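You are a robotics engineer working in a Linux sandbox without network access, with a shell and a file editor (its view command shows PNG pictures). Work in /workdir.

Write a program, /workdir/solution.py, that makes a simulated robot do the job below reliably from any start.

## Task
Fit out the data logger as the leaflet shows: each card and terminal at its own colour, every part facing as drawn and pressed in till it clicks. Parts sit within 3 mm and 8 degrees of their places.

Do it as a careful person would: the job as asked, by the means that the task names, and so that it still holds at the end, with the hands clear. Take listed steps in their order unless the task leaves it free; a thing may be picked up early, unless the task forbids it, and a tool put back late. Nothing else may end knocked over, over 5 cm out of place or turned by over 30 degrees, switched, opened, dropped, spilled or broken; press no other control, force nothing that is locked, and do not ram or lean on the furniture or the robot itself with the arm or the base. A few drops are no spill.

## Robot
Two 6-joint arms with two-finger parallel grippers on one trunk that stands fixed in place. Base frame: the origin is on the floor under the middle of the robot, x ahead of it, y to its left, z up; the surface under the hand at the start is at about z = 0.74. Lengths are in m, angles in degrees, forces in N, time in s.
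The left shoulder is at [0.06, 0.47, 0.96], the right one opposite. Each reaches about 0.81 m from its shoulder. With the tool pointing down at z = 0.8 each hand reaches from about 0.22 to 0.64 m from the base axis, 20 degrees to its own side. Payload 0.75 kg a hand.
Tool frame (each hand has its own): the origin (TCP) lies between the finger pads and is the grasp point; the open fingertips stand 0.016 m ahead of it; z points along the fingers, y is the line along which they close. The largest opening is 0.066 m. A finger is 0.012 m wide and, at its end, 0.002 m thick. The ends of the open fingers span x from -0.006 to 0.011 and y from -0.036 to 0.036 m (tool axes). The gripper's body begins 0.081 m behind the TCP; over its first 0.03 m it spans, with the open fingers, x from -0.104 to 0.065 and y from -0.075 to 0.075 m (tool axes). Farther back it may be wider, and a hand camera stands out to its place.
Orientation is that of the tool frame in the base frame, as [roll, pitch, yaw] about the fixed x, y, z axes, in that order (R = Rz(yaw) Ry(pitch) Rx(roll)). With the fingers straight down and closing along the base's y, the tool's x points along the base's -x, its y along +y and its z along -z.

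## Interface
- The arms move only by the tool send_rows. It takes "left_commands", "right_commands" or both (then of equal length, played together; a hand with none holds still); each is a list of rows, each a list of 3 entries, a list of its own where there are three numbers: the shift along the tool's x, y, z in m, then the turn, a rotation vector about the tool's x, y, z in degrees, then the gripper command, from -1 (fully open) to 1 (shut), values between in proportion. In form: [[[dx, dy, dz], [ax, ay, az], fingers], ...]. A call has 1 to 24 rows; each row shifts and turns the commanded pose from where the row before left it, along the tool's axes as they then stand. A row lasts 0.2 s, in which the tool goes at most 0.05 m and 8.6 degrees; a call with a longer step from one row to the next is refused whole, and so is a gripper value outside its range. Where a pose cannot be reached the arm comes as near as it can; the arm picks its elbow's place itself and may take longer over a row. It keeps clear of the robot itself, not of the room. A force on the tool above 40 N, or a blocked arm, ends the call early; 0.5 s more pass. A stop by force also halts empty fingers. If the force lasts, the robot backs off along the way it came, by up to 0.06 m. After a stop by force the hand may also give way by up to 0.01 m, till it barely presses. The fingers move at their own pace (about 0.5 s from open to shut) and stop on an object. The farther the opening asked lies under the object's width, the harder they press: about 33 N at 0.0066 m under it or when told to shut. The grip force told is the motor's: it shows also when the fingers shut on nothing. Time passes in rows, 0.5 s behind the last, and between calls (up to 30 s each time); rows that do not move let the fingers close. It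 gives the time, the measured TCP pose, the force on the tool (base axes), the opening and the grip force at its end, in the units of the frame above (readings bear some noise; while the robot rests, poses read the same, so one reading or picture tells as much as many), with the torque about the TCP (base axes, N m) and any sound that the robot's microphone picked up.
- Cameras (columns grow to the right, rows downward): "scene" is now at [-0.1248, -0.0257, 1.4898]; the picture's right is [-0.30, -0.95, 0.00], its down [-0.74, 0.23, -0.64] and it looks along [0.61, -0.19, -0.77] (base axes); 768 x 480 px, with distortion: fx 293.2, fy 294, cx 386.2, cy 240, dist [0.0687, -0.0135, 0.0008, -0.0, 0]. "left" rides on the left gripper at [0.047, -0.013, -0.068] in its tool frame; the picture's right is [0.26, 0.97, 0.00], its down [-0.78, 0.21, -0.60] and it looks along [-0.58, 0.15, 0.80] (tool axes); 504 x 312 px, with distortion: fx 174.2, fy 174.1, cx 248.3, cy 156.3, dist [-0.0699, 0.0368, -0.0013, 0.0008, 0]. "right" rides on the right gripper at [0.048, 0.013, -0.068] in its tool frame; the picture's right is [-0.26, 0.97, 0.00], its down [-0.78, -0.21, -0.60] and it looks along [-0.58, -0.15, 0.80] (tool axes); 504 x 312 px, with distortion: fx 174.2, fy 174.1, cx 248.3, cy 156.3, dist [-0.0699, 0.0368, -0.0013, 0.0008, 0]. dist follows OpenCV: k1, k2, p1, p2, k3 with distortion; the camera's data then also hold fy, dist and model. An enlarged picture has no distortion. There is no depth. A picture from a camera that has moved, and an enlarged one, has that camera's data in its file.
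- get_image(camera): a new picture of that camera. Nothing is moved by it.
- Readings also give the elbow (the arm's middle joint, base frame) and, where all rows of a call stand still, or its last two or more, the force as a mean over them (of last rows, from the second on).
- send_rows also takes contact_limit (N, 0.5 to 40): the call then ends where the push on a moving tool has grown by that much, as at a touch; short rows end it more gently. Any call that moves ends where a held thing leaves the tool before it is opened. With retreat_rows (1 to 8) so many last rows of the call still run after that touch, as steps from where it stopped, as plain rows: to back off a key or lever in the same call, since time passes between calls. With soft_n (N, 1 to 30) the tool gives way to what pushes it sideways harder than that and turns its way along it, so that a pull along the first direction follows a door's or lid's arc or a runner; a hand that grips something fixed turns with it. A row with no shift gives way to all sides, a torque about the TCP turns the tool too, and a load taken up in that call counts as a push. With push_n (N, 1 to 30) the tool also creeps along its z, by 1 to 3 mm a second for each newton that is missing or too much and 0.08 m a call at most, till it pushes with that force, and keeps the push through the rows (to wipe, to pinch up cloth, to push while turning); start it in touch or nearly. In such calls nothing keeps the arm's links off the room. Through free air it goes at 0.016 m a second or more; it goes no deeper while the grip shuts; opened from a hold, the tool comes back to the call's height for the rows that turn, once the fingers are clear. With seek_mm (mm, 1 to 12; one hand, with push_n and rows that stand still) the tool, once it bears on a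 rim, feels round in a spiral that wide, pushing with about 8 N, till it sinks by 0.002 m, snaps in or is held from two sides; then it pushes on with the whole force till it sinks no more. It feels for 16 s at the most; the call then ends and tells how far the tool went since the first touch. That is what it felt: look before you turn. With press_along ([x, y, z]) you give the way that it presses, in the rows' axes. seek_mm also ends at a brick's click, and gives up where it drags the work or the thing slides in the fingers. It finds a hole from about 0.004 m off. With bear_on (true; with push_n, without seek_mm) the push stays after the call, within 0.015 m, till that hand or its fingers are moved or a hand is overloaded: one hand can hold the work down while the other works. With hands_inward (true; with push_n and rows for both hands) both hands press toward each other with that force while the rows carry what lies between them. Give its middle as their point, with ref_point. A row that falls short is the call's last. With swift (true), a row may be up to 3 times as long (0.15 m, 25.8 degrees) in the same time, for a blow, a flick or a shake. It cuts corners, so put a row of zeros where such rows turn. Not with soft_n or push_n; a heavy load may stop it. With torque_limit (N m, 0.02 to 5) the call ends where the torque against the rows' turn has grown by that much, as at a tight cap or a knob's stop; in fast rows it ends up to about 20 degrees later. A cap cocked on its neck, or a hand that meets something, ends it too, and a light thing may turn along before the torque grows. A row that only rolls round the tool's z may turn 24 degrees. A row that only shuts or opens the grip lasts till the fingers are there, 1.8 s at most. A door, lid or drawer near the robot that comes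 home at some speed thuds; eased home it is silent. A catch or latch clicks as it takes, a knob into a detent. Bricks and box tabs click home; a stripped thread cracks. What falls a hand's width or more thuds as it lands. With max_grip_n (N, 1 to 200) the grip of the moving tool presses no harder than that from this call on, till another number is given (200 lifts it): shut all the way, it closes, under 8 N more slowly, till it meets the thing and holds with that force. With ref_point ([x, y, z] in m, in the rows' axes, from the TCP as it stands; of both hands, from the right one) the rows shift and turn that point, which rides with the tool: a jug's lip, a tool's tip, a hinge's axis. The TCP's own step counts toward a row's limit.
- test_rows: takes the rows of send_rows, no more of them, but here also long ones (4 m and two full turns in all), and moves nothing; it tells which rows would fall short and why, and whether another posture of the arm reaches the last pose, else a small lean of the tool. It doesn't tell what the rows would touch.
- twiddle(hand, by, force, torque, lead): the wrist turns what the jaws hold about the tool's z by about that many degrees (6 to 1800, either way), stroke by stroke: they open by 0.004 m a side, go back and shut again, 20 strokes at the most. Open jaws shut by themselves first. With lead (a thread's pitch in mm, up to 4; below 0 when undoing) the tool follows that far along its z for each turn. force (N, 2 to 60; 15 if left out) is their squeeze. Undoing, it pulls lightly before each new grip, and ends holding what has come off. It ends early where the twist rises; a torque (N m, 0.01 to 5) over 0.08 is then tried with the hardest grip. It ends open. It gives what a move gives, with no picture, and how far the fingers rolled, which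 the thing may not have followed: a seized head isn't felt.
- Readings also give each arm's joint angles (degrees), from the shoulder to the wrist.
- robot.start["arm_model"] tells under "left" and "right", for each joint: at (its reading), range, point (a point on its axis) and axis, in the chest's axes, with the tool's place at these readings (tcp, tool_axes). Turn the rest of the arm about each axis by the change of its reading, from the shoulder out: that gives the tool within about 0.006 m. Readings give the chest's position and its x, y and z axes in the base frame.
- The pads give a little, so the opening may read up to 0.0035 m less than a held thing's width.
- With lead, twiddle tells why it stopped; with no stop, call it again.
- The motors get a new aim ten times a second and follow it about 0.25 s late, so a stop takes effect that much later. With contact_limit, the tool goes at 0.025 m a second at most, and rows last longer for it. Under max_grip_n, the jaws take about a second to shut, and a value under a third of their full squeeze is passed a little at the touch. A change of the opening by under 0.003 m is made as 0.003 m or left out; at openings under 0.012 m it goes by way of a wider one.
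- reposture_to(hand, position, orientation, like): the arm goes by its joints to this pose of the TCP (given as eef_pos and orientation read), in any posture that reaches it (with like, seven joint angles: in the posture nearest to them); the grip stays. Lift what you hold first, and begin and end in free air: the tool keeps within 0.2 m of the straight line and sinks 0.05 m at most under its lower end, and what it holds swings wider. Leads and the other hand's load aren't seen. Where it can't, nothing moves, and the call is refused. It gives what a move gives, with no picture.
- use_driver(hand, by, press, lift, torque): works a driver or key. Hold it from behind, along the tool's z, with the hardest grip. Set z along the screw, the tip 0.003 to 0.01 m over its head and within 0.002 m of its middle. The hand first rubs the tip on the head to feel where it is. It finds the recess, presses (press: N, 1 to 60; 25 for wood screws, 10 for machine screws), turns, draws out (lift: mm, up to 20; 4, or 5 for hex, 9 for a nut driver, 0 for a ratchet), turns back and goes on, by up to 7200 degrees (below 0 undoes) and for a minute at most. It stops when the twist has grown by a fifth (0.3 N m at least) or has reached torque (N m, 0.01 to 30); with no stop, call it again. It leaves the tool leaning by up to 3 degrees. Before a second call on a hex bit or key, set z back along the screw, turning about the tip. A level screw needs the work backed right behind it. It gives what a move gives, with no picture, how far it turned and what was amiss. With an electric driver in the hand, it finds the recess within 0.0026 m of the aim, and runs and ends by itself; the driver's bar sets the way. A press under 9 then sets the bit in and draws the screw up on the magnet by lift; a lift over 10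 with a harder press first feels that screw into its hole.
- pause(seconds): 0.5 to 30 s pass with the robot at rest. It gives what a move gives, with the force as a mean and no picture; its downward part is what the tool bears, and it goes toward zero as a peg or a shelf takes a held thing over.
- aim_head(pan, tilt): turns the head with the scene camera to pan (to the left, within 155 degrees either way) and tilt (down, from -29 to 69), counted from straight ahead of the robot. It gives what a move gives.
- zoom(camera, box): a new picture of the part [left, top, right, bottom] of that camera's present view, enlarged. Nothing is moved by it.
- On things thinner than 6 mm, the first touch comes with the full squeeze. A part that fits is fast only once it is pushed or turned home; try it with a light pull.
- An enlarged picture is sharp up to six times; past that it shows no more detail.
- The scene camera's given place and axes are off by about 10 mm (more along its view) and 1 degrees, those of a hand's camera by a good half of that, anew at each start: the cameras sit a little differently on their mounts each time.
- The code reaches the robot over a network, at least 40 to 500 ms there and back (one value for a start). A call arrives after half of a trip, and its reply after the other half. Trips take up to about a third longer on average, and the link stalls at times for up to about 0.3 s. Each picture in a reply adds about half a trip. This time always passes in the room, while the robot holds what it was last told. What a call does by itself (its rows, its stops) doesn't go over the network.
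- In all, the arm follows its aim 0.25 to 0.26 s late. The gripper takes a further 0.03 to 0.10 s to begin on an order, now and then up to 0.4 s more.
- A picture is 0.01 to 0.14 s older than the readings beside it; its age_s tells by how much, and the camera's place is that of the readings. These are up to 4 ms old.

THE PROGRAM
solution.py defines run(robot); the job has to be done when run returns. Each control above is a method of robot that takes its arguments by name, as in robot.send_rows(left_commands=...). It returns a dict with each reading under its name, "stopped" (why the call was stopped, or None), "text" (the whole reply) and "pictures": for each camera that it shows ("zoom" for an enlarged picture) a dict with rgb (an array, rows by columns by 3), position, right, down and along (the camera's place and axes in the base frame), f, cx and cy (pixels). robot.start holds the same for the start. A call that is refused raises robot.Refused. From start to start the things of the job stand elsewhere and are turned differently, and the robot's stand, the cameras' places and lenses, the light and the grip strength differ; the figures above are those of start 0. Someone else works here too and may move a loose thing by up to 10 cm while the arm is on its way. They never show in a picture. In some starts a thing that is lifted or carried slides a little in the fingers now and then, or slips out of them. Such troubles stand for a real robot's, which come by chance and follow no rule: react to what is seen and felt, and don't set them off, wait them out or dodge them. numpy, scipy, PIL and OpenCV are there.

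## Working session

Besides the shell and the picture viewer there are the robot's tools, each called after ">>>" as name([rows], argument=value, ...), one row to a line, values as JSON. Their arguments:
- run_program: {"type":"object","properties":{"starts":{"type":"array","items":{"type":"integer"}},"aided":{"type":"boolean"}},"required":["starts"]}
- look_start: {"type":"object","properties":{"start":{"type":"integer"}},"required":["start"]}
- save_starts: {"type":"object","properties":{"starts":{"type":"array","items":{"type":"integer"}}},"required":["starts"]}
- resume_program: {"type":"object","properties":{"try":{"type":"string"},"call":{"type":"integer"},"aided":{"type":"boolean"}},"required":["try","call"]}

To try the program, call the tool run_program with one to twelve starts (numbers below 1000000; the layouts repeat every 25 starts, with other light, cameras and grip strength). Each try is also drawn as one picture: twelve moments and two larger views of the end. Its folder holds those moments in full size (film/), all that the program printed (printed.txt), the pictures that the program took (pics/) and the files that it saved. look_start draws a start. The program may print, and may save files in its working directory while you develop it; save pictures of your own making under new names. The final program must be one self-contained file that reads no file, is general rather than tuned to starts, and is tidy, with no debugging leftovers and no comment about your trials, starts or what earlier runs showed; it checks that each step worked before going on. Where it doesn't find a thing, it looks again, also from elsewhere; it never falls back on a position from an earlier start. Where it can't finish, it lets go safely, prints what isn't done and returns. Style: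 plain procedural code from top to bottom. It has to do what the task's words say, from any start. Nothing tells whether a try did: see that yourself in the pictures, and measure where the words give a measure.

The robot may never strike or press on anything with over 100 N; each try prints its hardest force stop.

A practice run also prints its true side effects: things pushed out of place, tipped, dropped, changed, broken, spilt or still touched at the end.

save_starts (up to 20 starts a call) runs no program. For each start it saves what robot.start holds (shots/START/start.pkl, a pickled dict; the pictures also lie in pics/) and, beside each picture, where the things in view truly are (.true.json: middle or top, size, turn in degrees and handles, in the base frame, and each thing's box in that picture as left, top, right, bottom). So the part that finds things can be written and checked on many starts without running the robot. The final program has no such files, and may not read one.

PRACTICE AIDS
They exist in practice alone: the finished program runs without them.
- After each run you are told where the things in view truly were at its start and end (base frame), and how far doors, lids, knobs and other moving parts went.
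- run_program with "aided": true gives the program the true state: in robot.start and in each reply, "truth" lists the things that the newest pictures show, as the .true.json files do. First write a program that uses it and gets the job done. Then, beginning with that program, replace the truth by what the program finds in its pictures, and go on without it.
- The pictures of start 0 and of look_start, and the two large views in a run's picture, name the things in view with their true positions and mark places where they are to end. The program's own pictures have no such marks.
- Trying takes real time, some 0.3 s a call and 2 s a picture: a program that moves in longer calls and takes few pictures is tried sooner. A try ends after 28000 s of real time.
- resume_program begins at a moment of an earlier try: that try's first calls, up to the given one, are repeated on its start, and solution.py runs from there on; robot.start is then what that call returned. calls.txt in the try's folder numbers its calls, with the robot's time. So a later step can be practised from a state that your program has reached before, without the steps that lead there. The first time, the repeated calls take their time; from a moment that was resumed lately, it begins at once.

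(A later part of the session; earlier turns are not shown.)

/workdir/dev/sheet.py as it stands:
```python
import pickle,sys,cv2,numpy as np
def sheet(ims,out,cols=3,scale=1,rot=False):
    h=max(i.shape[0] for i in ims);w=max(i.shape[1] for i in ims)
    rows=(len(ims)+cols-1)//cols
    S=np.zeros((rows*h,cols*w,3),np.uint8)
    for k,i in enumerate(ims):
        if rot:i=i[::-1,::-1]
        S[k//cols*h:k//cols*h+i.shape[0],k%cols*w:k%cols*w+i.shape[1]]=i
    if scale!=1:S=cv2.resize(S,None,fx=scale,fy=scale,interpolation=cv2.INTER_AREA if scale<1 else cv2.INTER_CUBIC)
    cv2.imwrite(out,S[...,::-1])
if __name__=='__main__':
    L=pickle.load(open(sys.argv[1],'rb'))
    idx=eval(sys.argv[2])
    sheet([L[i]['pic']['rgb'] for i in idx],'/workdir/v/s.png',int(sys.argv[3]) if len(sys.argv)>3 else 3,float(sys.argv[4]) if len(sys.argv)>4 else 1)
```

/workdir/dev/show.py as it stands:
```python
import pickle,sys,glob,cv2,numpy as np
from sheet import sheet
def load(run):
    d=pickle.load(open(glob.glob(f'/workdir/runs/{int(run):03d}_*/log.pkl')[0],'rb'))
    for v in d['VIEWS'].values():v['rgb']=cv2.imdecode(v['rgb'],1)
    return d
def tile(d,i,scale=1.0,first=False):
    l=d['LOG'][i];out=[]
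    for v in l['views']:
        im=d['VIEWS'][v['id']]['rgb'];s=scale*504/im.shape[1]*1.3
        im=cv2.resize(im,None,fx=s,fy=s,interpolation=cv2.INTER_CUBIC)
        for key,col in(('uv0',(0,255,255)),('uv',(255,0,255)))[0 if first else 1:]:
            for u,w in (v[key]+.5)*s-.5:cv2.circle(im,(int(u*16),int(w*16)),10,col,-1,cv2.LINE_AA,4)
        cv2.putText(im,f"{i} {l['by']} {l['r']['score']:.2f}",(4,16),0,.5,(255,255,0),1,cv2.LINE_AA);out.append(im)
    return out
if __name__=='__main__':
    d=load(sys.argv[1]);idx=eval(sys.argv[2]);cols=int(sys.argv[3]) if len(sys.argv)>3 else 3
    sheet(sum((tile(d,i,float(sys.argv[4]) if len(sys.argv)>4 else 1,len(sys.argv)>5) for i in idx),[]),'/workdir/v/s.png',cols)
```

```bash
cd /workdir; ls -ld --time-style=full-iso runs/022_*/ runs/022*/printed.txt; df -h . | tail -1; cat > dev/pr.sh <<'E'
#!/bin/bash
# pr.sh RUNDIR from to : compact log
grep -v "^    sink\|travel\|raise\|bearings\|twins\|  held\|^   *\.$" /workdir/runs/$1*/printed.txt | sed -e 's/; the commanded pose is now the measured one//; s/stopped in row [0-9]* (\(left\|right\) hand): //; s/it sank and bears again, or is held from two sides/sank/; s/ (the readings are from after the stop)//; s/  */ /g' | cut -c1-150 | sed -n "${2:-1},${3:-9999}p"
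E
chmod +x dev/pr.sh; dev/pr.sh 022_start0 14 150
```

```text
drwxr-xr-x 4 agent agent   4096 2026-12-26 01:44:34.985754550 +0000 runs/022_start0/
-rw-r--r-- 1 agent agent  87215 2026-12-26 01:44:15.045753934 +0000 runs/022_start0/printed.txt
drwxr-xr-x 4 agent agent   4096 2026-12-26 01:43:18.957752199 +0000 runs/022_start1/
-rw-r--r-- 1 agent agent  50290 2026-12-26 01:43:02.777751699 +0000 runs/022_start1/printed.txt
drwxr-xr-x 4 agent agent   4096 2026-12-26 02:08:12.321798373 +0000 runs/022_start7/
-rw-r--r-- 1 agent agent 246516 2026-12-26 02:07:23.729796870 +0000 runs/022_start7/printed.txt
/dev/vda        252G  2.5G   79G   3% /
 scores radio module [0.74 0.42 0.46 0.36 0.41 0.39]
 found radio module 0.74 [ 531.4 -187.4 760.2] [ -40. -102. 102.] False inf
 scores processor card [0.73]
 found processor card 0.73 [542.7 209.7 796.2] [-0. -0. -1.] True inf
 scores card retainer [0.76 0.16 0.52 0.21 0.73 0.18 0.32 0.16 0.11]
 found card retainer 0.78 [ 561.6 -318. 753. ] [ 0. -0. -31.] False inf
 scores four way terminal [0.62 0.38 0.27 0.47 0.36 0.62 0.17]
 found four way terminal 0.63 [ 441.2 -285.5 754.4] [103. -38. 104.] False 8.5
== memory card
-- call 31 cpu 41
 [105] scores memory card [0.66]
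 found memory card 0.66 [542.5 169.6 795.6] [-0. 0. -0.] True inf
 plan memory card 10.7 0.9 0 [565. -19. 776.]
 left tips [-6. 0. 62.] closing [ 0. -1. 0.] along [ 0.74 -0.01 -0.67] [ 0.74 -0.01 -0.67] x up 0.74
 [108] seen [-0.7 0.3 1.8 0.5 0.3 -0. ] [0.76] 0.75
 at grip [-0.2 0.2 0.6] [0.4 0.8 0.1]
 gripped 12.7 of 14
 misfit [ 1.7 51.4] [-0.3 -1. 0.5]
 misfit [ 2.3 23.4] [ 0.8 1.1 -0. ]
 at rim [0.6 0.8]
 sunk to [ 1.7 17.6]
 stop: sank [-5.1 8.2 1.1]
 misfit [ 0.7 -3. ] [ 1.2 -1.4 0.1]
-- call 82 cpu 43
 [115] scores memory card [0.55]
 found memory card 0.55 [557.1 -19.3 820.1] [ 1. -2. -1.] True inf
 plan memory card 2.3 1.3 0 home
 right tips [-6. 0. 62.] closing [ 0. -1. 0.] along [ 0.69 0. -0.72] [ 0.67 -0.01 -0.74] x up 0.69
 [118] seen [ 1.9 0.1 -1.1 -0.4 -0.3 0.2] [0.83] 0.81
 at grip [-0.8 1.1 -1.4] [-0.6 0.7 -0.4]
 gripped 12.7 of 14
 misfit [10. 45.8] [ 1.1 -4.8 0.5]
 misfit [ 3.4 32.4] [ 0.6 -3.2 0.3]
 at rim [0.4 0.9]
 sunk to [ 2.9 20.8]
 heard snap
 stop: sank [-3.9 -3.5 1.6]
 [123] [124] seated memory card [ 0.1 0.6 -0.1 -0.9 -0. 0.1] 0.71
== input card
-- call 128 cpu 46
 [125] scores input card [0.69]
 found input card 0.69 [541.4 89.8 796. ] [ 1. -0. 0.] True inf
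 plan input card 9.9 2.6 0 home
 left tips [-12. 0. 66.] closing [-1. 0. 0.] along [ 0. -0.8 -0.6] [-0.01 -0.81 -0.59] x up 0.8
 [128] seen [ 0. 0.1 0.6 -1.2 0.5 -0.3] [0.67] 0.73
 at grip [-0.5 -0. -0.7] [0.2 0.3 0.1]
 gripped 31.1 of 32
 misfit [ 5.7 45.9] [-3.3 0.4 -0.6]
 misfit [ 1.3 33.4] [-0.2 -0.1 -0.1]
 at rim [ 1.7 -0.6]
 sunk to [ 1.7 20. ]
 stop: sank [ 6.7 -2.4 3.2]
 misfit [0.3 7. ] [ 1.4 0.3 -0.1]
-- call 185 cpu 48
 [135] scores input card [0.68]
 found input card 0.68 [559.4 -48.1 823.4] [ 1. -1. -0.] True inf
 heard snap
 stop: None [-3. -2. 24.7]
 pressed [12.5 12.7 -6.3]
 [138] [139] seated input card [ 0. 0.7 -0.3 -1. 0.2 -0.1] 0.72
== processor card
-- call 200 cpu 50
 [140] scores processor card [0.73]
 found processor card 0.73 [542.6 209.5 796.1] [-0. -0. -1.] True inf
 plan processor card 3.8 1.2 0 home
 left tips [-18. 0. 62.] closing [ 0. -1. 0.] along [ 0.75 -0.01 -0.67] [ 0.74 -0.01 -0.67] x up 0.75
 [143] seen [-0.9 0.2 2.1 0.2 0.5 0.1] [0.63] 0.66
 at grip [ 0.3 -0. 0.3] [0.2 0.3 0.3]
 gripped 13.0 of 14
 misfit [ 2. 52.4] [-0.1 -0.8 0. ]
 misfit [ 2.4 31.6] [ 0.2 0.8 -0.2]
 at rim [0.5 1.2]
 sunk to [ 1.8 24.2]
 heard snap
 stop: sank [-3. 6.9 0.8]
 [148] [149] seated processor card [-0. -0.8 -0.2 2.1 0.2 0.1] 0.61
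== power card
-- call 254 cpu 52
 [150] scores power card [0.7]
 found power card 0.7 [541.2 131.1 796.9] [-2. -0. -1.] True inf
 plan power card 3.0 1.2 0 home
 left tips [-18. 0. 62.] closing [ 0. -1. 0.] along [ 0.75 -0.04 -0.66] [ 0.74 -0.01 -0.67] x up 0.75
 [153] seen [ 0.3 0.2 0.1 -0.3 0.4 0.3] [0.79] 0.78
 at grip [-0.1 -0.3 -0.5] [ 0.1 0.4 -0. ]
 gripped 13.0 of 14
 misfit [ 4. 46.7] [ 0. 3.5 -0.8]
 misfit [ 1.5 31.9] [0.7 1.1 0.4]
 at rim [ 0.5 -0.1]
 sunk to [ 1.4 24.8]
 stop: sank [-2.6 6.8 -0.3]
 misfit [0.7 4.1] [ 1.2 -3.1 -0.2]
-- call 303 cpu 55
 [160] scores power card [0.62]
 found power card 0.62 [557.7 7.7 823.2] [ 1. -3. -0.] True inf
 stop: None [-6. 7.2 23.7]
 pressed [ 17.9 -10.3 -5.1]
-- call 316 cpu 56
 [163] scores power card [0.75]
 found power card 0.75 [557.4 7.5 823.3] [ 1. -3. -0.] True inf
 stop: None [-8.6 7.4 25.5]
 pressed [ 17.5 -11.4 -1.2]
 [166] [167] seated power card [ 0. -0.8 1.2 1.3 -1. 0.2] 0.7
== card retainer
-- call 337 cpu 57
 [168] scores card retainer [0.77]
 found card retainer 0.77 [ 561.7 -318.4 753. ] [ 0. -0. -31.] False inf
 plan card retainer 10.8 0.0 0 [320. 0. 740.]
 right tips [0. 0. 5.] closing [1. 0. 0.] along [ 0.01 0. -1. ] [ 0. 0. -1.] x up 0.0
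 [170] seen [ 0.8 0.2 -0.1 0. 0.2 -0.3] [0.87] 0.83
 at grip [-0.1 0.6 -1. ] [-0.1 0. 0.2]
 gripped 13.0 of 14
 misfit [ 1.5 27. ] [-0.5 0.2 -0.5]
 down [ 1.6 -2.1] [ -7.9 -14. 18.5]
 stop: the force on the tool passed its limit at 40 N [-2.1 -4.8 0.9]
-- call 375 cpu 58
 [172] scores card retainer [0.77]
 found card retainer 0.77 [319.9 -0.9 745.8] [-0. 1. -0.] False inf
 plan card retainer 5.6 1.7 0 home
 right tips [ 0. -54. 5.] closing [-1. 0. 0.] along [-0.01 0.74 -0.68] [ 0.01 0.74 -0.67] x up -0.74
 [174] seen [-0.1 -0.5 -2.4 0.3 -1.3 0.2] [0.75] 0.75
 at grip [0.1 0.3 0.5] [-0.1 0.2 0.6]
 gripped 13.2 of 14
 misfit [ 5.1 30.9] [ 0.5 0.1 -0.8]
 misfit [ 1.3 16.4] [-0.1 -0. -0.1]
 at rim [ 0.9 -0.3]
 sunk to [0.7 1.9]
 stop: None [-13. -14.8 14.1]
 misfit [6.4 0.2] [ 3.5 0.1 -2.8]
 misfit [ 2.4 13.3] [ 0. -0.1 0. ]
 at rim [0.9 0.5]
 sunk to [1.6 7.4]
 stop: sank [-9.9 -4.5 0.6]
 misfit [1.3 2.5] [ 3.4 -0.4 0.5]
-- call 450 cpu 61
 [185] scores card retainer [0.77]
 found card retainer 0.77 [586.6 -33.1 840.8] [ 3. -1. 1.] True inf
 stop: None [-1.6 -1.5 25.3]
```

```bash
cd /workdir; grep -v "travel\|raise\|bearings\|twins\|  held" runs/022_start0/printed.txt | awk '/misfit \[ *(2.3 23.4|3.4 32.4|1.3 33.4|2.4 31.6|1.5 31.9)\]/{p=1} p{print} /stop:/{p=0}' | cut -c1-150 | sed 's/  */ /g'; cd dev; python3 show.py 22 "[159,160,163,167]" 2 1.3
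```

```text
 misfit [ 2.3 23.4] [ 0.8 1.1 -0. ]
 sink [1.4 1.2] [-0.3 1.3 1.8] [1. 1.1 0.1] [-5.6 8.8 0.8] [-0. -0.6 -0.7 -0.5 -0.2 0.3]
 sink [1.8 2.3] [1.6 0.6 2.6] [0.5 0.6 0.5] [-0.1 0.2 1.6] [ 0.2 -0.6 -0.5 -0.4 -0.2 0.1]
 sink [2. 2.3] [1.9 0.3 2.5] [0.4 0.5 0.5] [-1. -1.3 3.4] [ 0.3 -0.5 -0.5 -0.4 0.1 -0. ]
 sink [0.8 0.4] [0.6 0.4 0.7] [0.5 0.6 0.5] [-0.3 1.6 1.2] [ 0.3 -0.5 -0.8 -0.4 0.3 -0.1]
 sink [0.7 0.1] [-0.4 -0.3 0.4] [0.6 0.6 0.5] [-4.3 6.8 1.5] [ 0.3 -0.5 -0.7 -0.5 0.2 -0. ]
 sink [ 0.6 -0.7] [ 0.3 -0. -0.4] [0.8 0.6 0.6] [-5.4 8.2 1.1] [ 0.2 -0.9 0.1 -0.7 -0.3 0.4]
 at rim [0.6 0.8]
 sink [ 1.1 19.9] [ 0.9 -0.1 20.1] [0.6 0.4 0.6] [-1. 0.7 2.5] [ 0.2 -0.6 -0.1 -0.5 -0.3 0.2]
 sink [ 0.9 17.8] [ 0.7 0.1 18. ] [0.6 0.4 0.7] [ 2.1 -1.5 1.8] [ 0.2 -0.4 -0.4 -0.4 -0.2 0.1]
 sink [ 1.1 17.8] [ 1. 0.2 18. ] [0.8 0.3 0.7] [-1.9 1.3 3. ] [ 0.1 -0.3 -0.2 -0.3 -0.5 0.3]
 sink [ 1.6 17.5] [ 1.5 0.3 17.6] [1. 0.1 0.5] [-5.7 7.5 5.2] [ 0.1 -0.1 -0.3 -0.1 -0.5 0.4]
 sink [ 1.7 17.6] [ 1.6 0.2 17.6] [ 1.1 -0. 0.5] [-6.1 8.3 7.6] [ 0.1 -0. -0.1 -0.1 -0.7 0.7]
 sunk to [ 1.7 17.6]
 stop: stopped in row 6 (left hand): it sank and bears again, or is held from two sides; the commanded pose is now the measured one [-5.1 8.2 1.1]
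 misfit [ 3.4 32.4] [ 0.6 -3.2 0.3]
 sink [0.3 2.3] [0.2 0. 3.8] [ 0.3 -2.1 -0.1] [-7.3 -7.5 -1.2] [-0.3 -0.4 -0.8 -0.2 -0.2 -0.3]
 sink [ 0.4 -0.6] [ 0.2 -0.3 0.3] [ 0.1 -1.2 0. ] [-6.2 -7.2 0.2] [-0.3 -0.6 -0.5 -0.2 -0.5 -0.1]
 at rim [0.4 0.9]
 sink [ 0.9 22.8] [-0.5 -0.6 23.5] [-0.1 -1. -0. ] [-6. -6.4 0.9] [-0.3 -0.6 -0.5 -0.3 -0.7 0. ]
 sink [ 0.4 22. ] [-0.3 -0. 22.7] [-0. -1. 0.] [-3.8 -3.8 0.3] [-0.3 -0.5 -0.4 -0.4 -0.7 0.2]
 sink [ 0.9 21.1] [ 0.1 0.9 21.9] [ 0.1 -1.1 -0. ] [-8.9 -8.7 4.3] [-0.4 -0.5 -0.2 -0.4 -0.8 0.1]
 sink [ 2.1 21. ] [ 0.4 2. 21.9] [ 0.1 -1.3 0.1] [-10.8 -8.9 7.1] [-0.5 -0.3 -0.1 -0.2 -0.9 0.1]
 sink [ 2.9 20.8] [ 0.4 2.8 21.8] [ 0.1 -1.4 0. ] [-7.8 -5.6 8.5] [-0.6 -0.2 -0. -0.2 -1. 0.1]
 sunk to [ 2.9 20.8]
 heard snap
 stop: stopped in row 6 (right hand): it sank and bears again, or is held from two sides; the commanded pose is now the measured one [-3.9 -3.5 1.6]
 misfit [ 1.3 33.4] [-0.2 -0.1 -0.1]
 sink [1.7 5.5] [ 1.2 -1. 5.8] [-0.3 -0.4 -0.1] [-8.7 6.7 1.3] [-0.2 -0.8 -0.2 0.4 0. -0.2]
 sink [1.4 4.1] [1.3 0.1 4.3] [-0.1 -0.2 -0.3] [-1.4 0.1 2. ] [-0.1 -0.9 0.2 0.5 -0.2 -0.2]
 sink [1.3 1.4] [1.3 0.2 1.6] [-0. -0.2 -0.1] [ 3.9 -2.5 2.3] [-0. -0.8 0.1 0.5 -0.1 -0.1]
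 sink [ 1.6 -0.7] [ 1.3 0.9 -0.6] [ 0.1 -0.2 -0. ] [ 5.4 -3.9 1. ] [ 0. -0.8 -0.4 0.4 0.4 0.3]
 sink [ 1.7 -2.1] [ 1.5 0.8 -2.1] [-0.3 -0. 0.2] [10.7 -6.2 1.7] [ 0.2 -0.7 -1. -0.3 0.9 1. ]
 at rim [ 1.7 -0.6]
 sink [ 1.7 24.1] [ 1.4 0.8 24.1] [-0.3 -0. 0.3] [ 3.4 -0.4 1.9] [ 0.2 -0.3 -1.3 -0.3 0.8 0.8]
 sink [ 1.4 22.2] [ 1.4 0.2 22.4] [-0.5 -0.2 0.1] [ 7.8 -5. 3.2] [ 0.1 -0.2 -1.5 -0.5 0.9 1.2]
 sink [ 1.3 22.2] [ 1.3 0.2 22.3] [-0.4 -0.2 0.2] [-8.6 7.6 2.3] [ 0.1 0.1 -1.5 -0.2 0.9 0.8]
 sink [ 1.2 22.1] [ 1.2 -0. 22.2] [-0.3 0. 0.2] [-8.5 7.6 3.7] [ 0.1 -0.1 -0.7 0.1 0.3 0.1]
 sink [ 1.6 21.2] [ 1.5 -0.3 21.4] [-0.4 0.3 0.5] [-8.5 7.2 5.3] [ 0.1 -0.1 -0.4 0.1 0.2 -0.4]
 sink [ 1.7 20. ] [ 1.4 -0.8 20.1] [-0.3 0.2 0.3] [-8. 6.5 5.3] [ 0.1 -0.1 -0.2 0.3 0.1 -0.6]
 sunk to [ 1.7 20. ]
 stop: stopped in row 6 (left hand): it sank and bears again, or is held from two sides; the commanded pose is now the measured one [ 6.7 -2.4 3.2]
 misfit [ 2.4 31.6] [ 0.2 0.8 -0.2]
 sink [0.4 4.8] [ 0.1 -0.4 4.9] [ 0.1 0.2 -0.1] [-4. 8.1 0.2] [-0.1 -0.4 -1.1 -0.1 0.3 -0.2]
 sink [0.5 4.5] [ 0.1 -0.4 4.6] [ 0.2 0.2 -0. ] [-5.1 8.7 2.6] [-0.1 -0.3 -0.8 -0.3 0.1 0.2]
 sink [0.8 4. ] [ 0.1 -0.8 4.1] [0. 0.1 0.1] [ 0.8 -2.2 2.5] [-0.1 -0.2 -0.8 -0.3 0. 0.1]
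 sink [0.9 2.2] [ 0.1 -0.8 2.2] [-0.1 0.1 0.1] [-0.4 -1.4 1.8] [-0.1 0.1 -1.2 -0.2 0.4 -0.2]
 sink [ 0.5 -0.3] [ 0.3 -0.2 -0.2] [0.1 0.2 0.3] [-4.4 7.5 2.3] [-0.1 -0.3 -0.6 -0.3 0.1 0. ]
 at rim [0.5 1.2]
 sink [ 0.3 24.3] [ 0. 0.1 24.4] [0.2 0.1 0.4] [-1.6 2.1 3.4] [-0.2 -0.2 -0.8 -0.1 -0. -0.2]
 sink [ 0.3 24.2] [ 0.2 0. 24.3] [ 0.4 -0.1 0.2] [-4.6 4.2 5. ] [-0.3 0. -0.9 0.1 -0.1 -0.1]
 sink [ 1.1 24. ] [ 1. -0.5 24.3] [ 0.6 -0.4 0. ] [-8.8 9.5 7.9] [-0.3 0.1 -0.7 0.4 -0.2 0.1]
 sink [ 1.8 24.2] [ 1.3 -1.2 24.5] [ 0.9 -0.4 -0.1] [-10.8 12.7 8.7] [-0.4 -0.1 0.1 0.1 -0.7 1. ]
 sunk to [ 1.8 24.2]
 heard snap
 stop: stopped in row 6 (left hand): it sank and bears again, or is held from two sides; the commanded pose is now the measured one [-3. 6.9 0.8]
 misfit [ 1.5 31.9] [0.7 1.1 0.4]
 sink [0.6 5.2] [ 0.3 -0. 5.5] [0.5 0.6 0.7] [-2.1 3.1 1.2] [ 0.1 -0.4 -0.7 -0.3 -0.1 -0.2]
 sink [1.2 2.6] [0.9 0.4 2.8] [0.8 0.4 0.5] [-2.2 2.9 1.8] [ 0.1 -0.4 -0.9 -0. 0. -0.2]
 sink [1.8 3.1] [ 1. -1. 3.2] [0.5 0.2 0.6] [ 0.6 -0.7 1.9] [ 0.1 -0.3 -0.9 0.3 0.2 -0.5]
 sink [1.4 0.8] [ 0.8 -0.7 0.9] [0.7 0.3 0.6] [-1.7 1.1 1. ] [ 0.1 -0.5 -0.7 0.4 0.3 -0.5]
 sink [ 0.5 -1.6] [ 0.2 -0. -1.4] [0.8 0.5 0.5] [-3.8 5. 2. ] [ 0.1 -0.6 -0.9 0.4 0.4 -0.5]
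 at rim [ 0.5 -0.1]
 sink [ 0.6 24.5] [ 0.3 -0. 24.7] [0.8 0.5 0.5] [-2.5 3.7 3.9] [ 0.1 -0.3 -0.9 0.3 0.2 -0.3]
 sink [ 0.9 24.6] [ 0.6 -0.2 24.8] [0.8 0.4 0.5] [-3.4 3.8 4.2] [ 0. -0.1 -0.8 0.3 0.1 -0.1]
 sink [ 1.4 24.8] [ 0.9 -0.8 24.8] [1. 0. 0.4] [-4.4 4.9 5.1] [-0.1 -0. -0.8 0.6 -0. -0.1]
 sunk to [ 1.4 24.8]
 stop: stopped in row 6 (left hand): it sank and bears again, or is held from two sides; the commanded pose is now the measured one [-2.6 6.8 -0.3]
```

View /workdir/v/s.png

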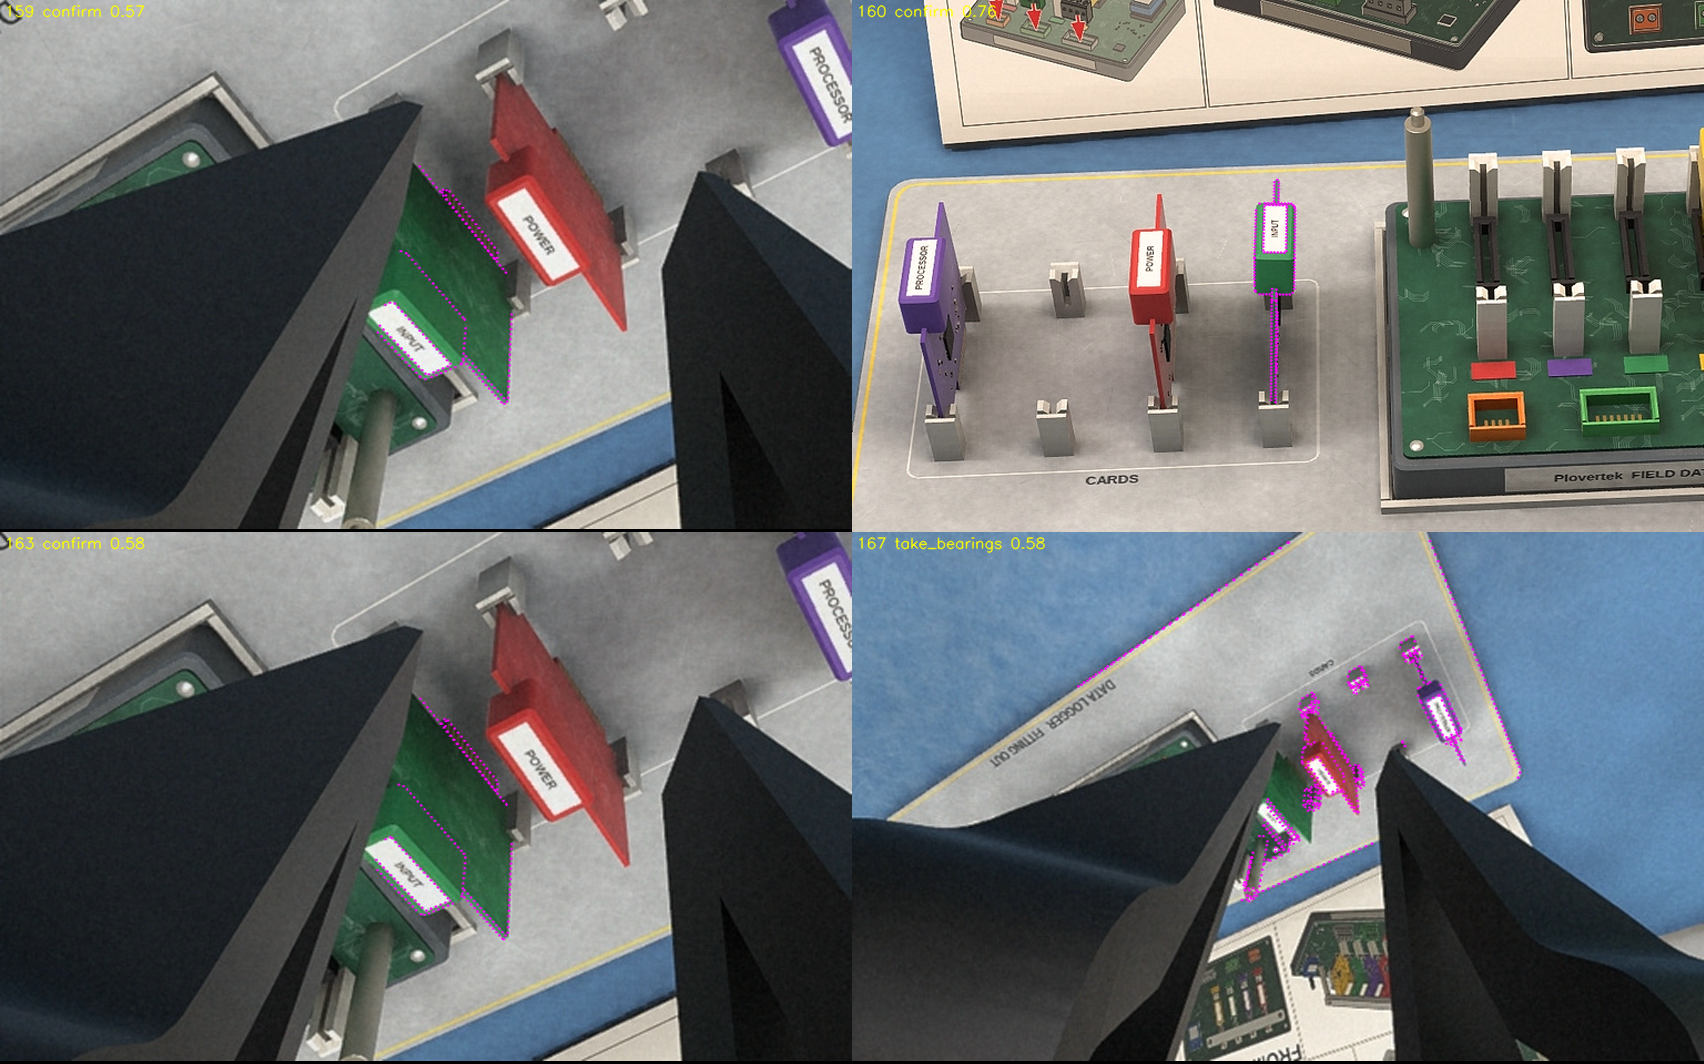

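```bash
cd /workdir; ls; ls src dev runs | head -120; wc -l src/*
```

```text
dev
pics
runs
shots
solution.py
src
start0
v
dev:
base0.py
c1.py
c2.py
c3.py
dv.py
e1.py
e2.py
e3.py
e4.py
e5.py
e6.py
ex.py
ex2.py
ex3.py
ex4.py
ex5.py
f0.pkl
g0.pkl
geo.py
groups.pkl
kin.py
kin0.py
lib.py
lib0.py
m1.py
m2.py
m3.py
m4.pkl
m4.py
m5.py
m6.py
mk.sh
p1.py
pr.sh
r1.py
s1.py
s2.py
s2_0.pkl
s2_1.pkl
s3.py
sheet.py
show.py
tri0.py
undef.py
x1.py
x2.py
x3.py
x4.py
x5.py
x6.py
x7.py
xb.py

runs:
002_start1
003_start0
004_start0
005_start0
006_start0
007_start0
008_start0
009_start0
010_start0
011_start0
012_start0
013_start0
014_start0
015_start0
016_start0
017_start0
018_start1
018_start5
019_start1
019_start5
020_start0
020_start10
020_start2
020_start3
020_start4
020_start6
020_start7
020_start8
021_start0
022_start0
022_start1
022_start7

src:
a_shapes.py
b_things.py
build.sh
c_vision.py
d_arms.py
dbg.py
e_see.py
e_seek.py
f_plan.py
g_job.py
t0.py
t1.py
t2.py
t3.py
  151 src/a_shapes.py
  131 src/b_things.py
   12 src/build.sh
  199 src/c_vision.py
  239 src/d_arms.py
   58 src/dbg.py
  142 src/e_see.py
  220 src/e_seek.py
  173 src/f_plan.py
  284 src/g_job.py
   18 src/t0.py
   59 src/t1.py
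   55 src/t2.py
   40 src/t3.py
 1781 total
```

```bash
cd /workdir; cat src/a_*.py src/b_*.py
```

```text
"""Fits out the data logger: four cards, the retainer, the radio and three terminals.

Every thing is known by its shape and is found by laying that shape's edges on the cameras' pictures. A planner
chooses the hand and the grip, and sets a part down on the way where no single grip serves. Lengths are in mm,
angles in degrees, poses are 4 x 4 matrices in the base frame.
"""
import cv2
import numpy as np
from numpy.linalg import inv, norm
from scipy.spatial import cKDTree
from scipy.spatial.transform import Rotation

RANDOM = np.random.default_rng(0)


# ---------------------------------------------------------------- poses

def pose(R=np.eye(3), p=(0, 0, 0)):
    T = np.tile(np.eye(4), np.shape(R)[:-2] + (1, 1))
    T[..., :3, :3] = R
    T[..., :3, 3] = p
    return T


def shift(x=0.0, y=0.0, z=0.0):
    return pose(p=(x, y, z))


def spin(axis, angle):
    """A turn, or many, about one coordinate axis."""
    a = np.radians(angle)
    i, j = (axis + 1) % 3, (axis + 2) % 3
    T = np.tile(np.eye(4), np.shape(a) + (1, 1))
    T[..., i, i] = T[..., j, j] = np.cos(a)
    T[..., j, i], T[..., i, j] = np.sin(a), -np.sin(a)
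    return T


def turn_of(T):
    return Rotation.from_matrix(T[..., :3, :3]).as_rotvec(degrees=True)


def nudged(T, x, pivot):
    """T shifted by x[:3] and turned by x[3:] about the pivot, for one x or many."""
    R = Rotation.from_rotvec(x[..., 3:], degrees=True).as_matrix()
    return pose(R, pivot + x[..., :3] - R @ pivot) @ T


def apply(T, P):
    P = np.asarray(P, float)
    moved_points = P @ np.swapaxes(T[..., :3, :3], -1, -2)
    return moved_points + (T[..., None, :3, 3] if T.ndim > 2 and P.ndim > 1 else T[..., :3, 3])


def unit(v):
    return v / np.maximum(norm(v, axis=-1, keepdims=True), 1e-12)


def first_of(row):
    return row[0]


def doubt(sizes, axes=np.eye(4)):
    """The covariance of a shift and a turn that are uncertain by these sizes along the given axes."""
    R = np.kron(np.eye(2), axes[:3, :3])
    return R @ np.diag(np.square(sizes)) @ R.T


# ---------------------------------------------------------------- shapes

def ring(x0, x1, y0, y1, z, r=0.0):
    """A rectangle at height z, anticlockwise, with corners of radius r."""
    if r == 0:
        return np.array([[x1, y1, z], [x0, y1, z], [x0, y0, z], [x1, y0, z]], float)
    corners = [(x1 - r, y1 - r), (x0 + r, y1 - r), (x0 + r, y0 + r), (x1 - r, y0 + r)]
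    return np.array([[x + r * np.cos(a), y + r * np.sin(a), z] for k, (x, y) in enumerate(corners)
                     for a in np.radians(90 * k + np.arange(0, 91, 30))])


def circle(x, y, z, r):
    a = np.radians(np.arange(0, 360, 22.5))
    return np.c_[x + r * np.cos(a), y + r * np.sin(a), np.full(len(a), z)]


def loft(*rings):
    """A convex solid through rings of equally many corners, given from the bottom up."""
    V = np.array(rings, float)
    W = np.roll(V, -1, 1)
    side = unit(np.cross(W[1:] - V[:-1], V[1:] - W[:-1]))
    caps = unit(np.cross(V, W).sum(1)[[0, -1]]) * [[-1], [1]]
    n = V.shape[1]
    around = np.concatenate([np.tile(caps[0], (1, n, 1)), side, np.tile(caps[1], (1, n, 1))])
    edges = np.concatenate([np.stack([V, W, around[:-1], around[1:]], 2).reshape(-1, 4, 3),
                            np.stack([V[:-1], V[1:], np.roll(side, 1, 1), side], 2).reshape(-1, 4, 3)])
    normals = np.r_[side.reshape(-1, 3), caps]
    corners = V.reshape(-1, 3)
    return dict(edges=edges, sharp=(edges[:, 2] * edges[:, 3]).sum(1) < 0.8, corners=corners,
                planes=np.c_[normals, -(normals @ corners.T).max(1)])


def box(x0, x1, y0, y1, z0, z1, r=0.0):
    return loft(ring(x0, x1, y0, y1, z0, r), ring(x0, x1, y0, y1, z1, r))


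def rod(x, y, r, z0, z1):
    return loft(circle(x, y, z0, r), circle(x, y, z1, r))


def pebble(x0, x1, y0, y1, z0, z1, r):
    """A box with all its edges rounded."""
    steps = [(r - r * np.sin(a), r - r * np.cos(a)) for a in np.radians([10, 37, 63, 90])]
    levels = [(z0 + dz, e) for e, dz in steps] + [(z1 - dz, e) for e, dz in steps[::-1]]
    return loft(*[ring(x0 + e, x1 - e, y0 + e, y1 - e, z, r - e) for z, e in levels])


def line(points, normal=(0, 0, 1)):
    """A line through the points that is seen from the side of the normal and hides nothing."""
    V = np.array(points, float)
    n = np.tile(normal, (len(V) - 1, 1))
    return dict(edges=np.stack([V[:-1], V[1:], n, n], 1), sharp=np.ones(len(n), bool), corners=V, planes=None)


def mark(outline):
    """An outline drawn on a top face. Its short normal keeps it out of grazing views."""
    return line(np.r_[outline, outline[:1]], (0, 0, 0.1))


def moved(shapes, T):
    out = []
    for s in shapes:
        edges = s['edges'] @ T[:3, :3].T
        edges[:, :2] += T[:3, 3]
        planes = None if s['planes'] is None else s['planes'] @ inv(T)
        out.append(dict(s, edges=edges, corners=apply(T, s['corners']), planes=planes))
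    return out


def wall(x0, x1, y0, y1, z0, z1, cut_x, cut_y):
    """A box whose top is bevelled at x1 and at y0."""
    return loft(ring(x0, x1, y0, y1, z0), ring(x0, x1, y0, y1, z1 - cut_x - cut_y),
                ring(x0, x1 - cut_x, y0 + cut_y, y1, z1))


def pocket(x, y, hx, hy, thick, z0, z1, lead, cheek=None):
    """Walls with a lead-in round an opening of half sizes hx, hy; with cheek, the long sides are only stubs."""
    spans = [(-hx, hx)] if cheek is None else [(-hx, cheek - hx), (hx - cheek, hx)]
    walls = [wall(-hx - thick, -hx, -hy - thick, hy + thick, z0, z1, lead, 0)]
    walls += [wall(a, b, hy, hy + thick, z0, z1, 0, lead) for a, b in spans]
    return moved(walls + moved(walls, spin(2, 180)), shift(x, y))


# ---------------------------------------------------------------- the things of the job
# The chassis' frame has its origin on the jig under the middle of the chassis, x to the rear and y to the left.

TABLE = 740.0
JIG = 8.0
BOARD = 21.6
TIP = np.array([2.6, 0, 16])  # the middle of the fingertips in the tool's frame
SLOTS = {'power card': 62, 'processor card': 34, 'input card': 6, 'memory card': -22}
RACK = (142, 182, 222, 262)
SOCKETS = {'two way terminal': (2, 62), 'three way terminal': (3, 18), 'four way terminal': (4, -34)}
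# The logarithms of red and of blue against green, beside those of the grey jig.
TINTS = {'table': (-0.27, 0.23), 'power card': (0.95, 0), 'processor card': (0.23, 0.65), 'input card': (-0.68, -0.38),
         'memory card': (0.2, -1.1), 'card retainer': (0.02, -0.04), 'radio module': (-0.52, 0.5),
         'two way terminal': (0.6, -0.75), 'three way terminal': (-0.57, -0.54), 'four way terminal': (0, -0.02)}


def fixture_shapes():
    """The jig with its rack, and the empty chassis on it."""
    shapes = [box(-128, 111.5, -300, 300, -JIG, 0, 10), box(-68, 68, -100, 100, 0, 20, 5),
              box(-65, 65, -96.5, 96.5, 20, BOARD, 4), box(-47, -37, -81, -71, BOARD, 23)]
    rim = [box(-72.5, -69.5, -104.4, 104.4, 0, 4.2), box(-69.5, 69.5, -104.4, -101.4, 0, 4.2)]
    shapes += rim + moved(rim, spin(2, 180))
    shapes += [mark(circle(x, y, BOARD, 2.4)) for x in (-59, 59) for y in (-91, 91)]
    for y in SLOTS.values():
        shapes += [box(-29, -21, y - 8, y + 8, BOARD, 22.6)] + pocket(30, y, 15.5, 1.3, 3, BOARD, 28.6, 1.2)
        shapes += pocket(20, y, 35.25, 1.3, 4, BOARD, 51.7, 2, 4.75)
    for y in RACK:
        shapes += pocket(0, y, 35.25, 1.3, 4, 0, 22, 2, 4.75)
    for y in (86, -46):
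        shapes += [rod(44, y, 5, BOARD, 82.1), loft(circle(44, y, 82.1, 2.5), circle(44, y, 88.3, 2.5),
                                                    circle(44, y, 89.3, 1.5))]
    for ways, y in SOCKETS.values():
        shapes += pocket(-50, y, 6.4, 3.75 * ways + 0.4, 2, BOARD, 29.3, 1)
    return shapes + pocket(28, -76, 15.4, 10.4, 2, BOARD, 26.8, 1)


def grips_across(axis, width, points, cost=0.0):
    """Tool poses in a part's frame that close along one of its axes with the fingertips at one of the points."""
    across = (spin(2, 90), np.eye(4), spin(0, 90))[axis]
    return [(shift(*p) @ across @ spin(1, angle) @ spin(2, flip) @ shift(*-TIP), width, cost)
            for p in points for angle in range(0, 360, 6) for flip in (0, 180)]


def resting(shapes, middle, up):
    """The pose in which a part lies on the plane z = 0 with that side up and its middle over the origin."""
    T = pose(Rotation.align_vectors([[0, 0, 1]], [unit(np.array(up, float))])[0].as_matrix()) @ shift(*-middle)
    return shift(z=-min(apply(T, s['corners'])[:, 2].min() for s in shapes)) @ T


def make_part(name, shapes, middle, homes, depth, grips, ups, presses):
    """The first of the shapes has the part's colour. homes: where it may end. depth: how far it goes in. ups: the
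    sides that can lie up. presses: where a finger presses it home. rough: the shapes by which it is looked for.
    twins: the turns that leave those the same, and that only its holes tell apart."""
    middle = np.array(middle, float)
    return dict(name=name, shapes=shapes, middle=middle, homes=homes, depth=depth, presses=presses,
                grips=np.array([g[0] for g in grips]), widths=np.array([g[1] for g in grips]),
                costs=np.array([g[2] for g in grips]), rests=[resting(shapes, middle, up) for up in ups],
                corners=np.concatenate([s['corners'] for s in shapes] + [[middle]]), rough=shapes, twins=[np.eye(4)],
                T=None, lodged=False, done=False, votes=[], margin=np.inf)


def make_card(name):
    shapes = [pebble(-28, 4, -7, 7, 56, 74, 2), box(-35, 35, -0.8, 0.8, 5.4, 60), box(-5, 25, -0.8, 0.8, 0, 5.4),
              mark(ring(-25.5, 1.5, -4, 4, 74.1))]
    grips = grips_across(1, 14, [(-6, 0, 62)]) + grips_across(1, 14, [(-18, 0, 62)], 0.5)
    grips += grips_across(0, 32, [(-12, 0, 66)], 3.0)
    return make_part(name, shapes, (-4, 0, 48), [shift(20, SLOTS[name], BOARD)], 24.7, grips,
                     [(0, 1, 0.1), (0, -1, 0.1)], [(-4, 0, 74)])


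def make_retainer():
    holes = [mark(circle(0, y, 10, 2.7)) for y in (-66, 66)]
    shapes = [box(-7, 7, -73, 73, 0, 10, 3)] + holes + moved(holes, shift(z=10) @ spin(1, 180))
    turns = [np.eye(4)] + [shift(z=5) @ spin(axis, 180) @ shift(z=-5) for axis in range(3)]
    grips = sum((grips_across(0, 14, [(0, y, 5)], (y / 45) ** 2) for y in (-66, -54, -40, -20, 0, 20, 40, 54, 66)), [])
    return make_part('card retainer', shapes, (0, 0, 5), [shift(44, 20, 82.1) @ T for T in turns], 7.2, grips,
                     [(0, 0, 1), (1, 0, 0)], [(0, -55, 10), (0, 55, 10)])


def make_radio():
    antenna = loft(circle(11, 0, 24.2, 2.9), circle(11, 0, 25.7, 3.9), circle(11, 0, 47, 3.9), circle(11, 0, 48.5, 2.9))
    shapes = [pebble(-18, 18, -12, 12, 7.3, 19.4, 2), box(-15, 15, -10, 10, 0, 7.3), box(-14, 4, -9, 9, 19.4, 20.4),
              rod(11, 0, 2.9, 19.4, 24.2), antenna]
    grips = grips_across(0, 36, [(0, 0, 12.5)]) + grips_across(1, 24, [(0, 0, 12.5)])
    grips += grips_across(2, 20.4, [(-6, 0, 10.2)], 1.0)
    grips += [(shift(11, 0, 36) @ spin(2, a) @ G, width, cost) for a in range(0, 180, 15)
              for G, width, cost in grips_across(0, 8, [(0, 0, 0)], 5.0) if G[2, 2] < -0.3]
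    return make_part('radio module', shapes, (0, 0, 12), [shift(28, -76, BOARD)], 5.2, grips,
                     [(0, 0, 1), (0, 1, 0), (0, -1, 0), (1, 0, 0), (-1, 0, 0)], [(-4, 0, 20.4)])


def make_terminal(name):
    ways, y = SOCKETS[name]
    w = 3.75 * ways
    shapes = [loft(ring(-5.3, 5.3, 0.7 - w, w - 0.7, 0), ring(-6, 6, -w, w, 0.7), ring(-6, 6, -w, w, 20)),
              box(-4, 6, -w, w, 20, 23)]
    for s in shapes:
        real = (s['edges'][:, :2, 2] != 20).any(1) | (s['edges'][:, :2, 0] < 0).all(1)
        s.update(edges=s['edges'][real], sharp=s['sharp'][real])
    holes = []
    for place in 7.5 * np.arange(ways) - w + 3.75:
        holes += [mark(circle(1, place, 23, 2.65))] + moved([mark(ring(10.8, 14.1, place - 1.5, place + 1.5, 6))], spin(1, -90))
    grips = grips_across(1, 2 * w, [(0, 0, 14)]) + grips_across(0, 12, [(0, 0, 14)], 0.5)
    grips += grips_across(2, 23, [(0.5, 0, 11.5)], 0.5)
    part = make_part(name, shapes + holes, (0, 0, 11.5), [shift(-50, y, BOARD)], 7.7, grips,
                     [(0, 0, 1), (1, 0, 0), (0, 1, 0)], [(1, 0, 23)])
    turns = [spin(0, a) @ spin(2, b) for a in range(0, 360, 90 if ways == 3 else 180) for b in (0, 180)]
    return dict(part, rough=[box(-6, 6, -w, w, 0, 23)], holes=holes, twins=shift(z=11.5) @ turns @ shift(z=-11.5))


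FIXTURE = fixture_shapes()
PARTS = [make_card(name) for name in reversed(SLOTS)] + [make_retainer(), make_radio()]
PARTS += [make_terminal(name) for name in SOCKETS]
CARD_PLACES = np.array([shift(y=y) for y in RACK] + [shift(20, y, BOARD + 6) for y in SLOTS.values()])  # unclicked
WORLD = {'chassis': None, 'scene': np.eye(4), 'clicks': 0}


def standing_shapes(but=None):
    """In the chassis' frame: the fixture and those parts that stand in it."""
    shapes = list(FIXTURE)
    for part in PARTS:
        if part is not but and part['lodged']:
            shapes += moved(part['shapes'], inv(WORLD['chassis']) @ part['T'])
    return shapes


def loose_shapes(but=None):
    return [s for part in PARTS if part is not but and part['T'] is not None and not part['lodged']
            for s in moved(part['shapes'], part['T'])]
```

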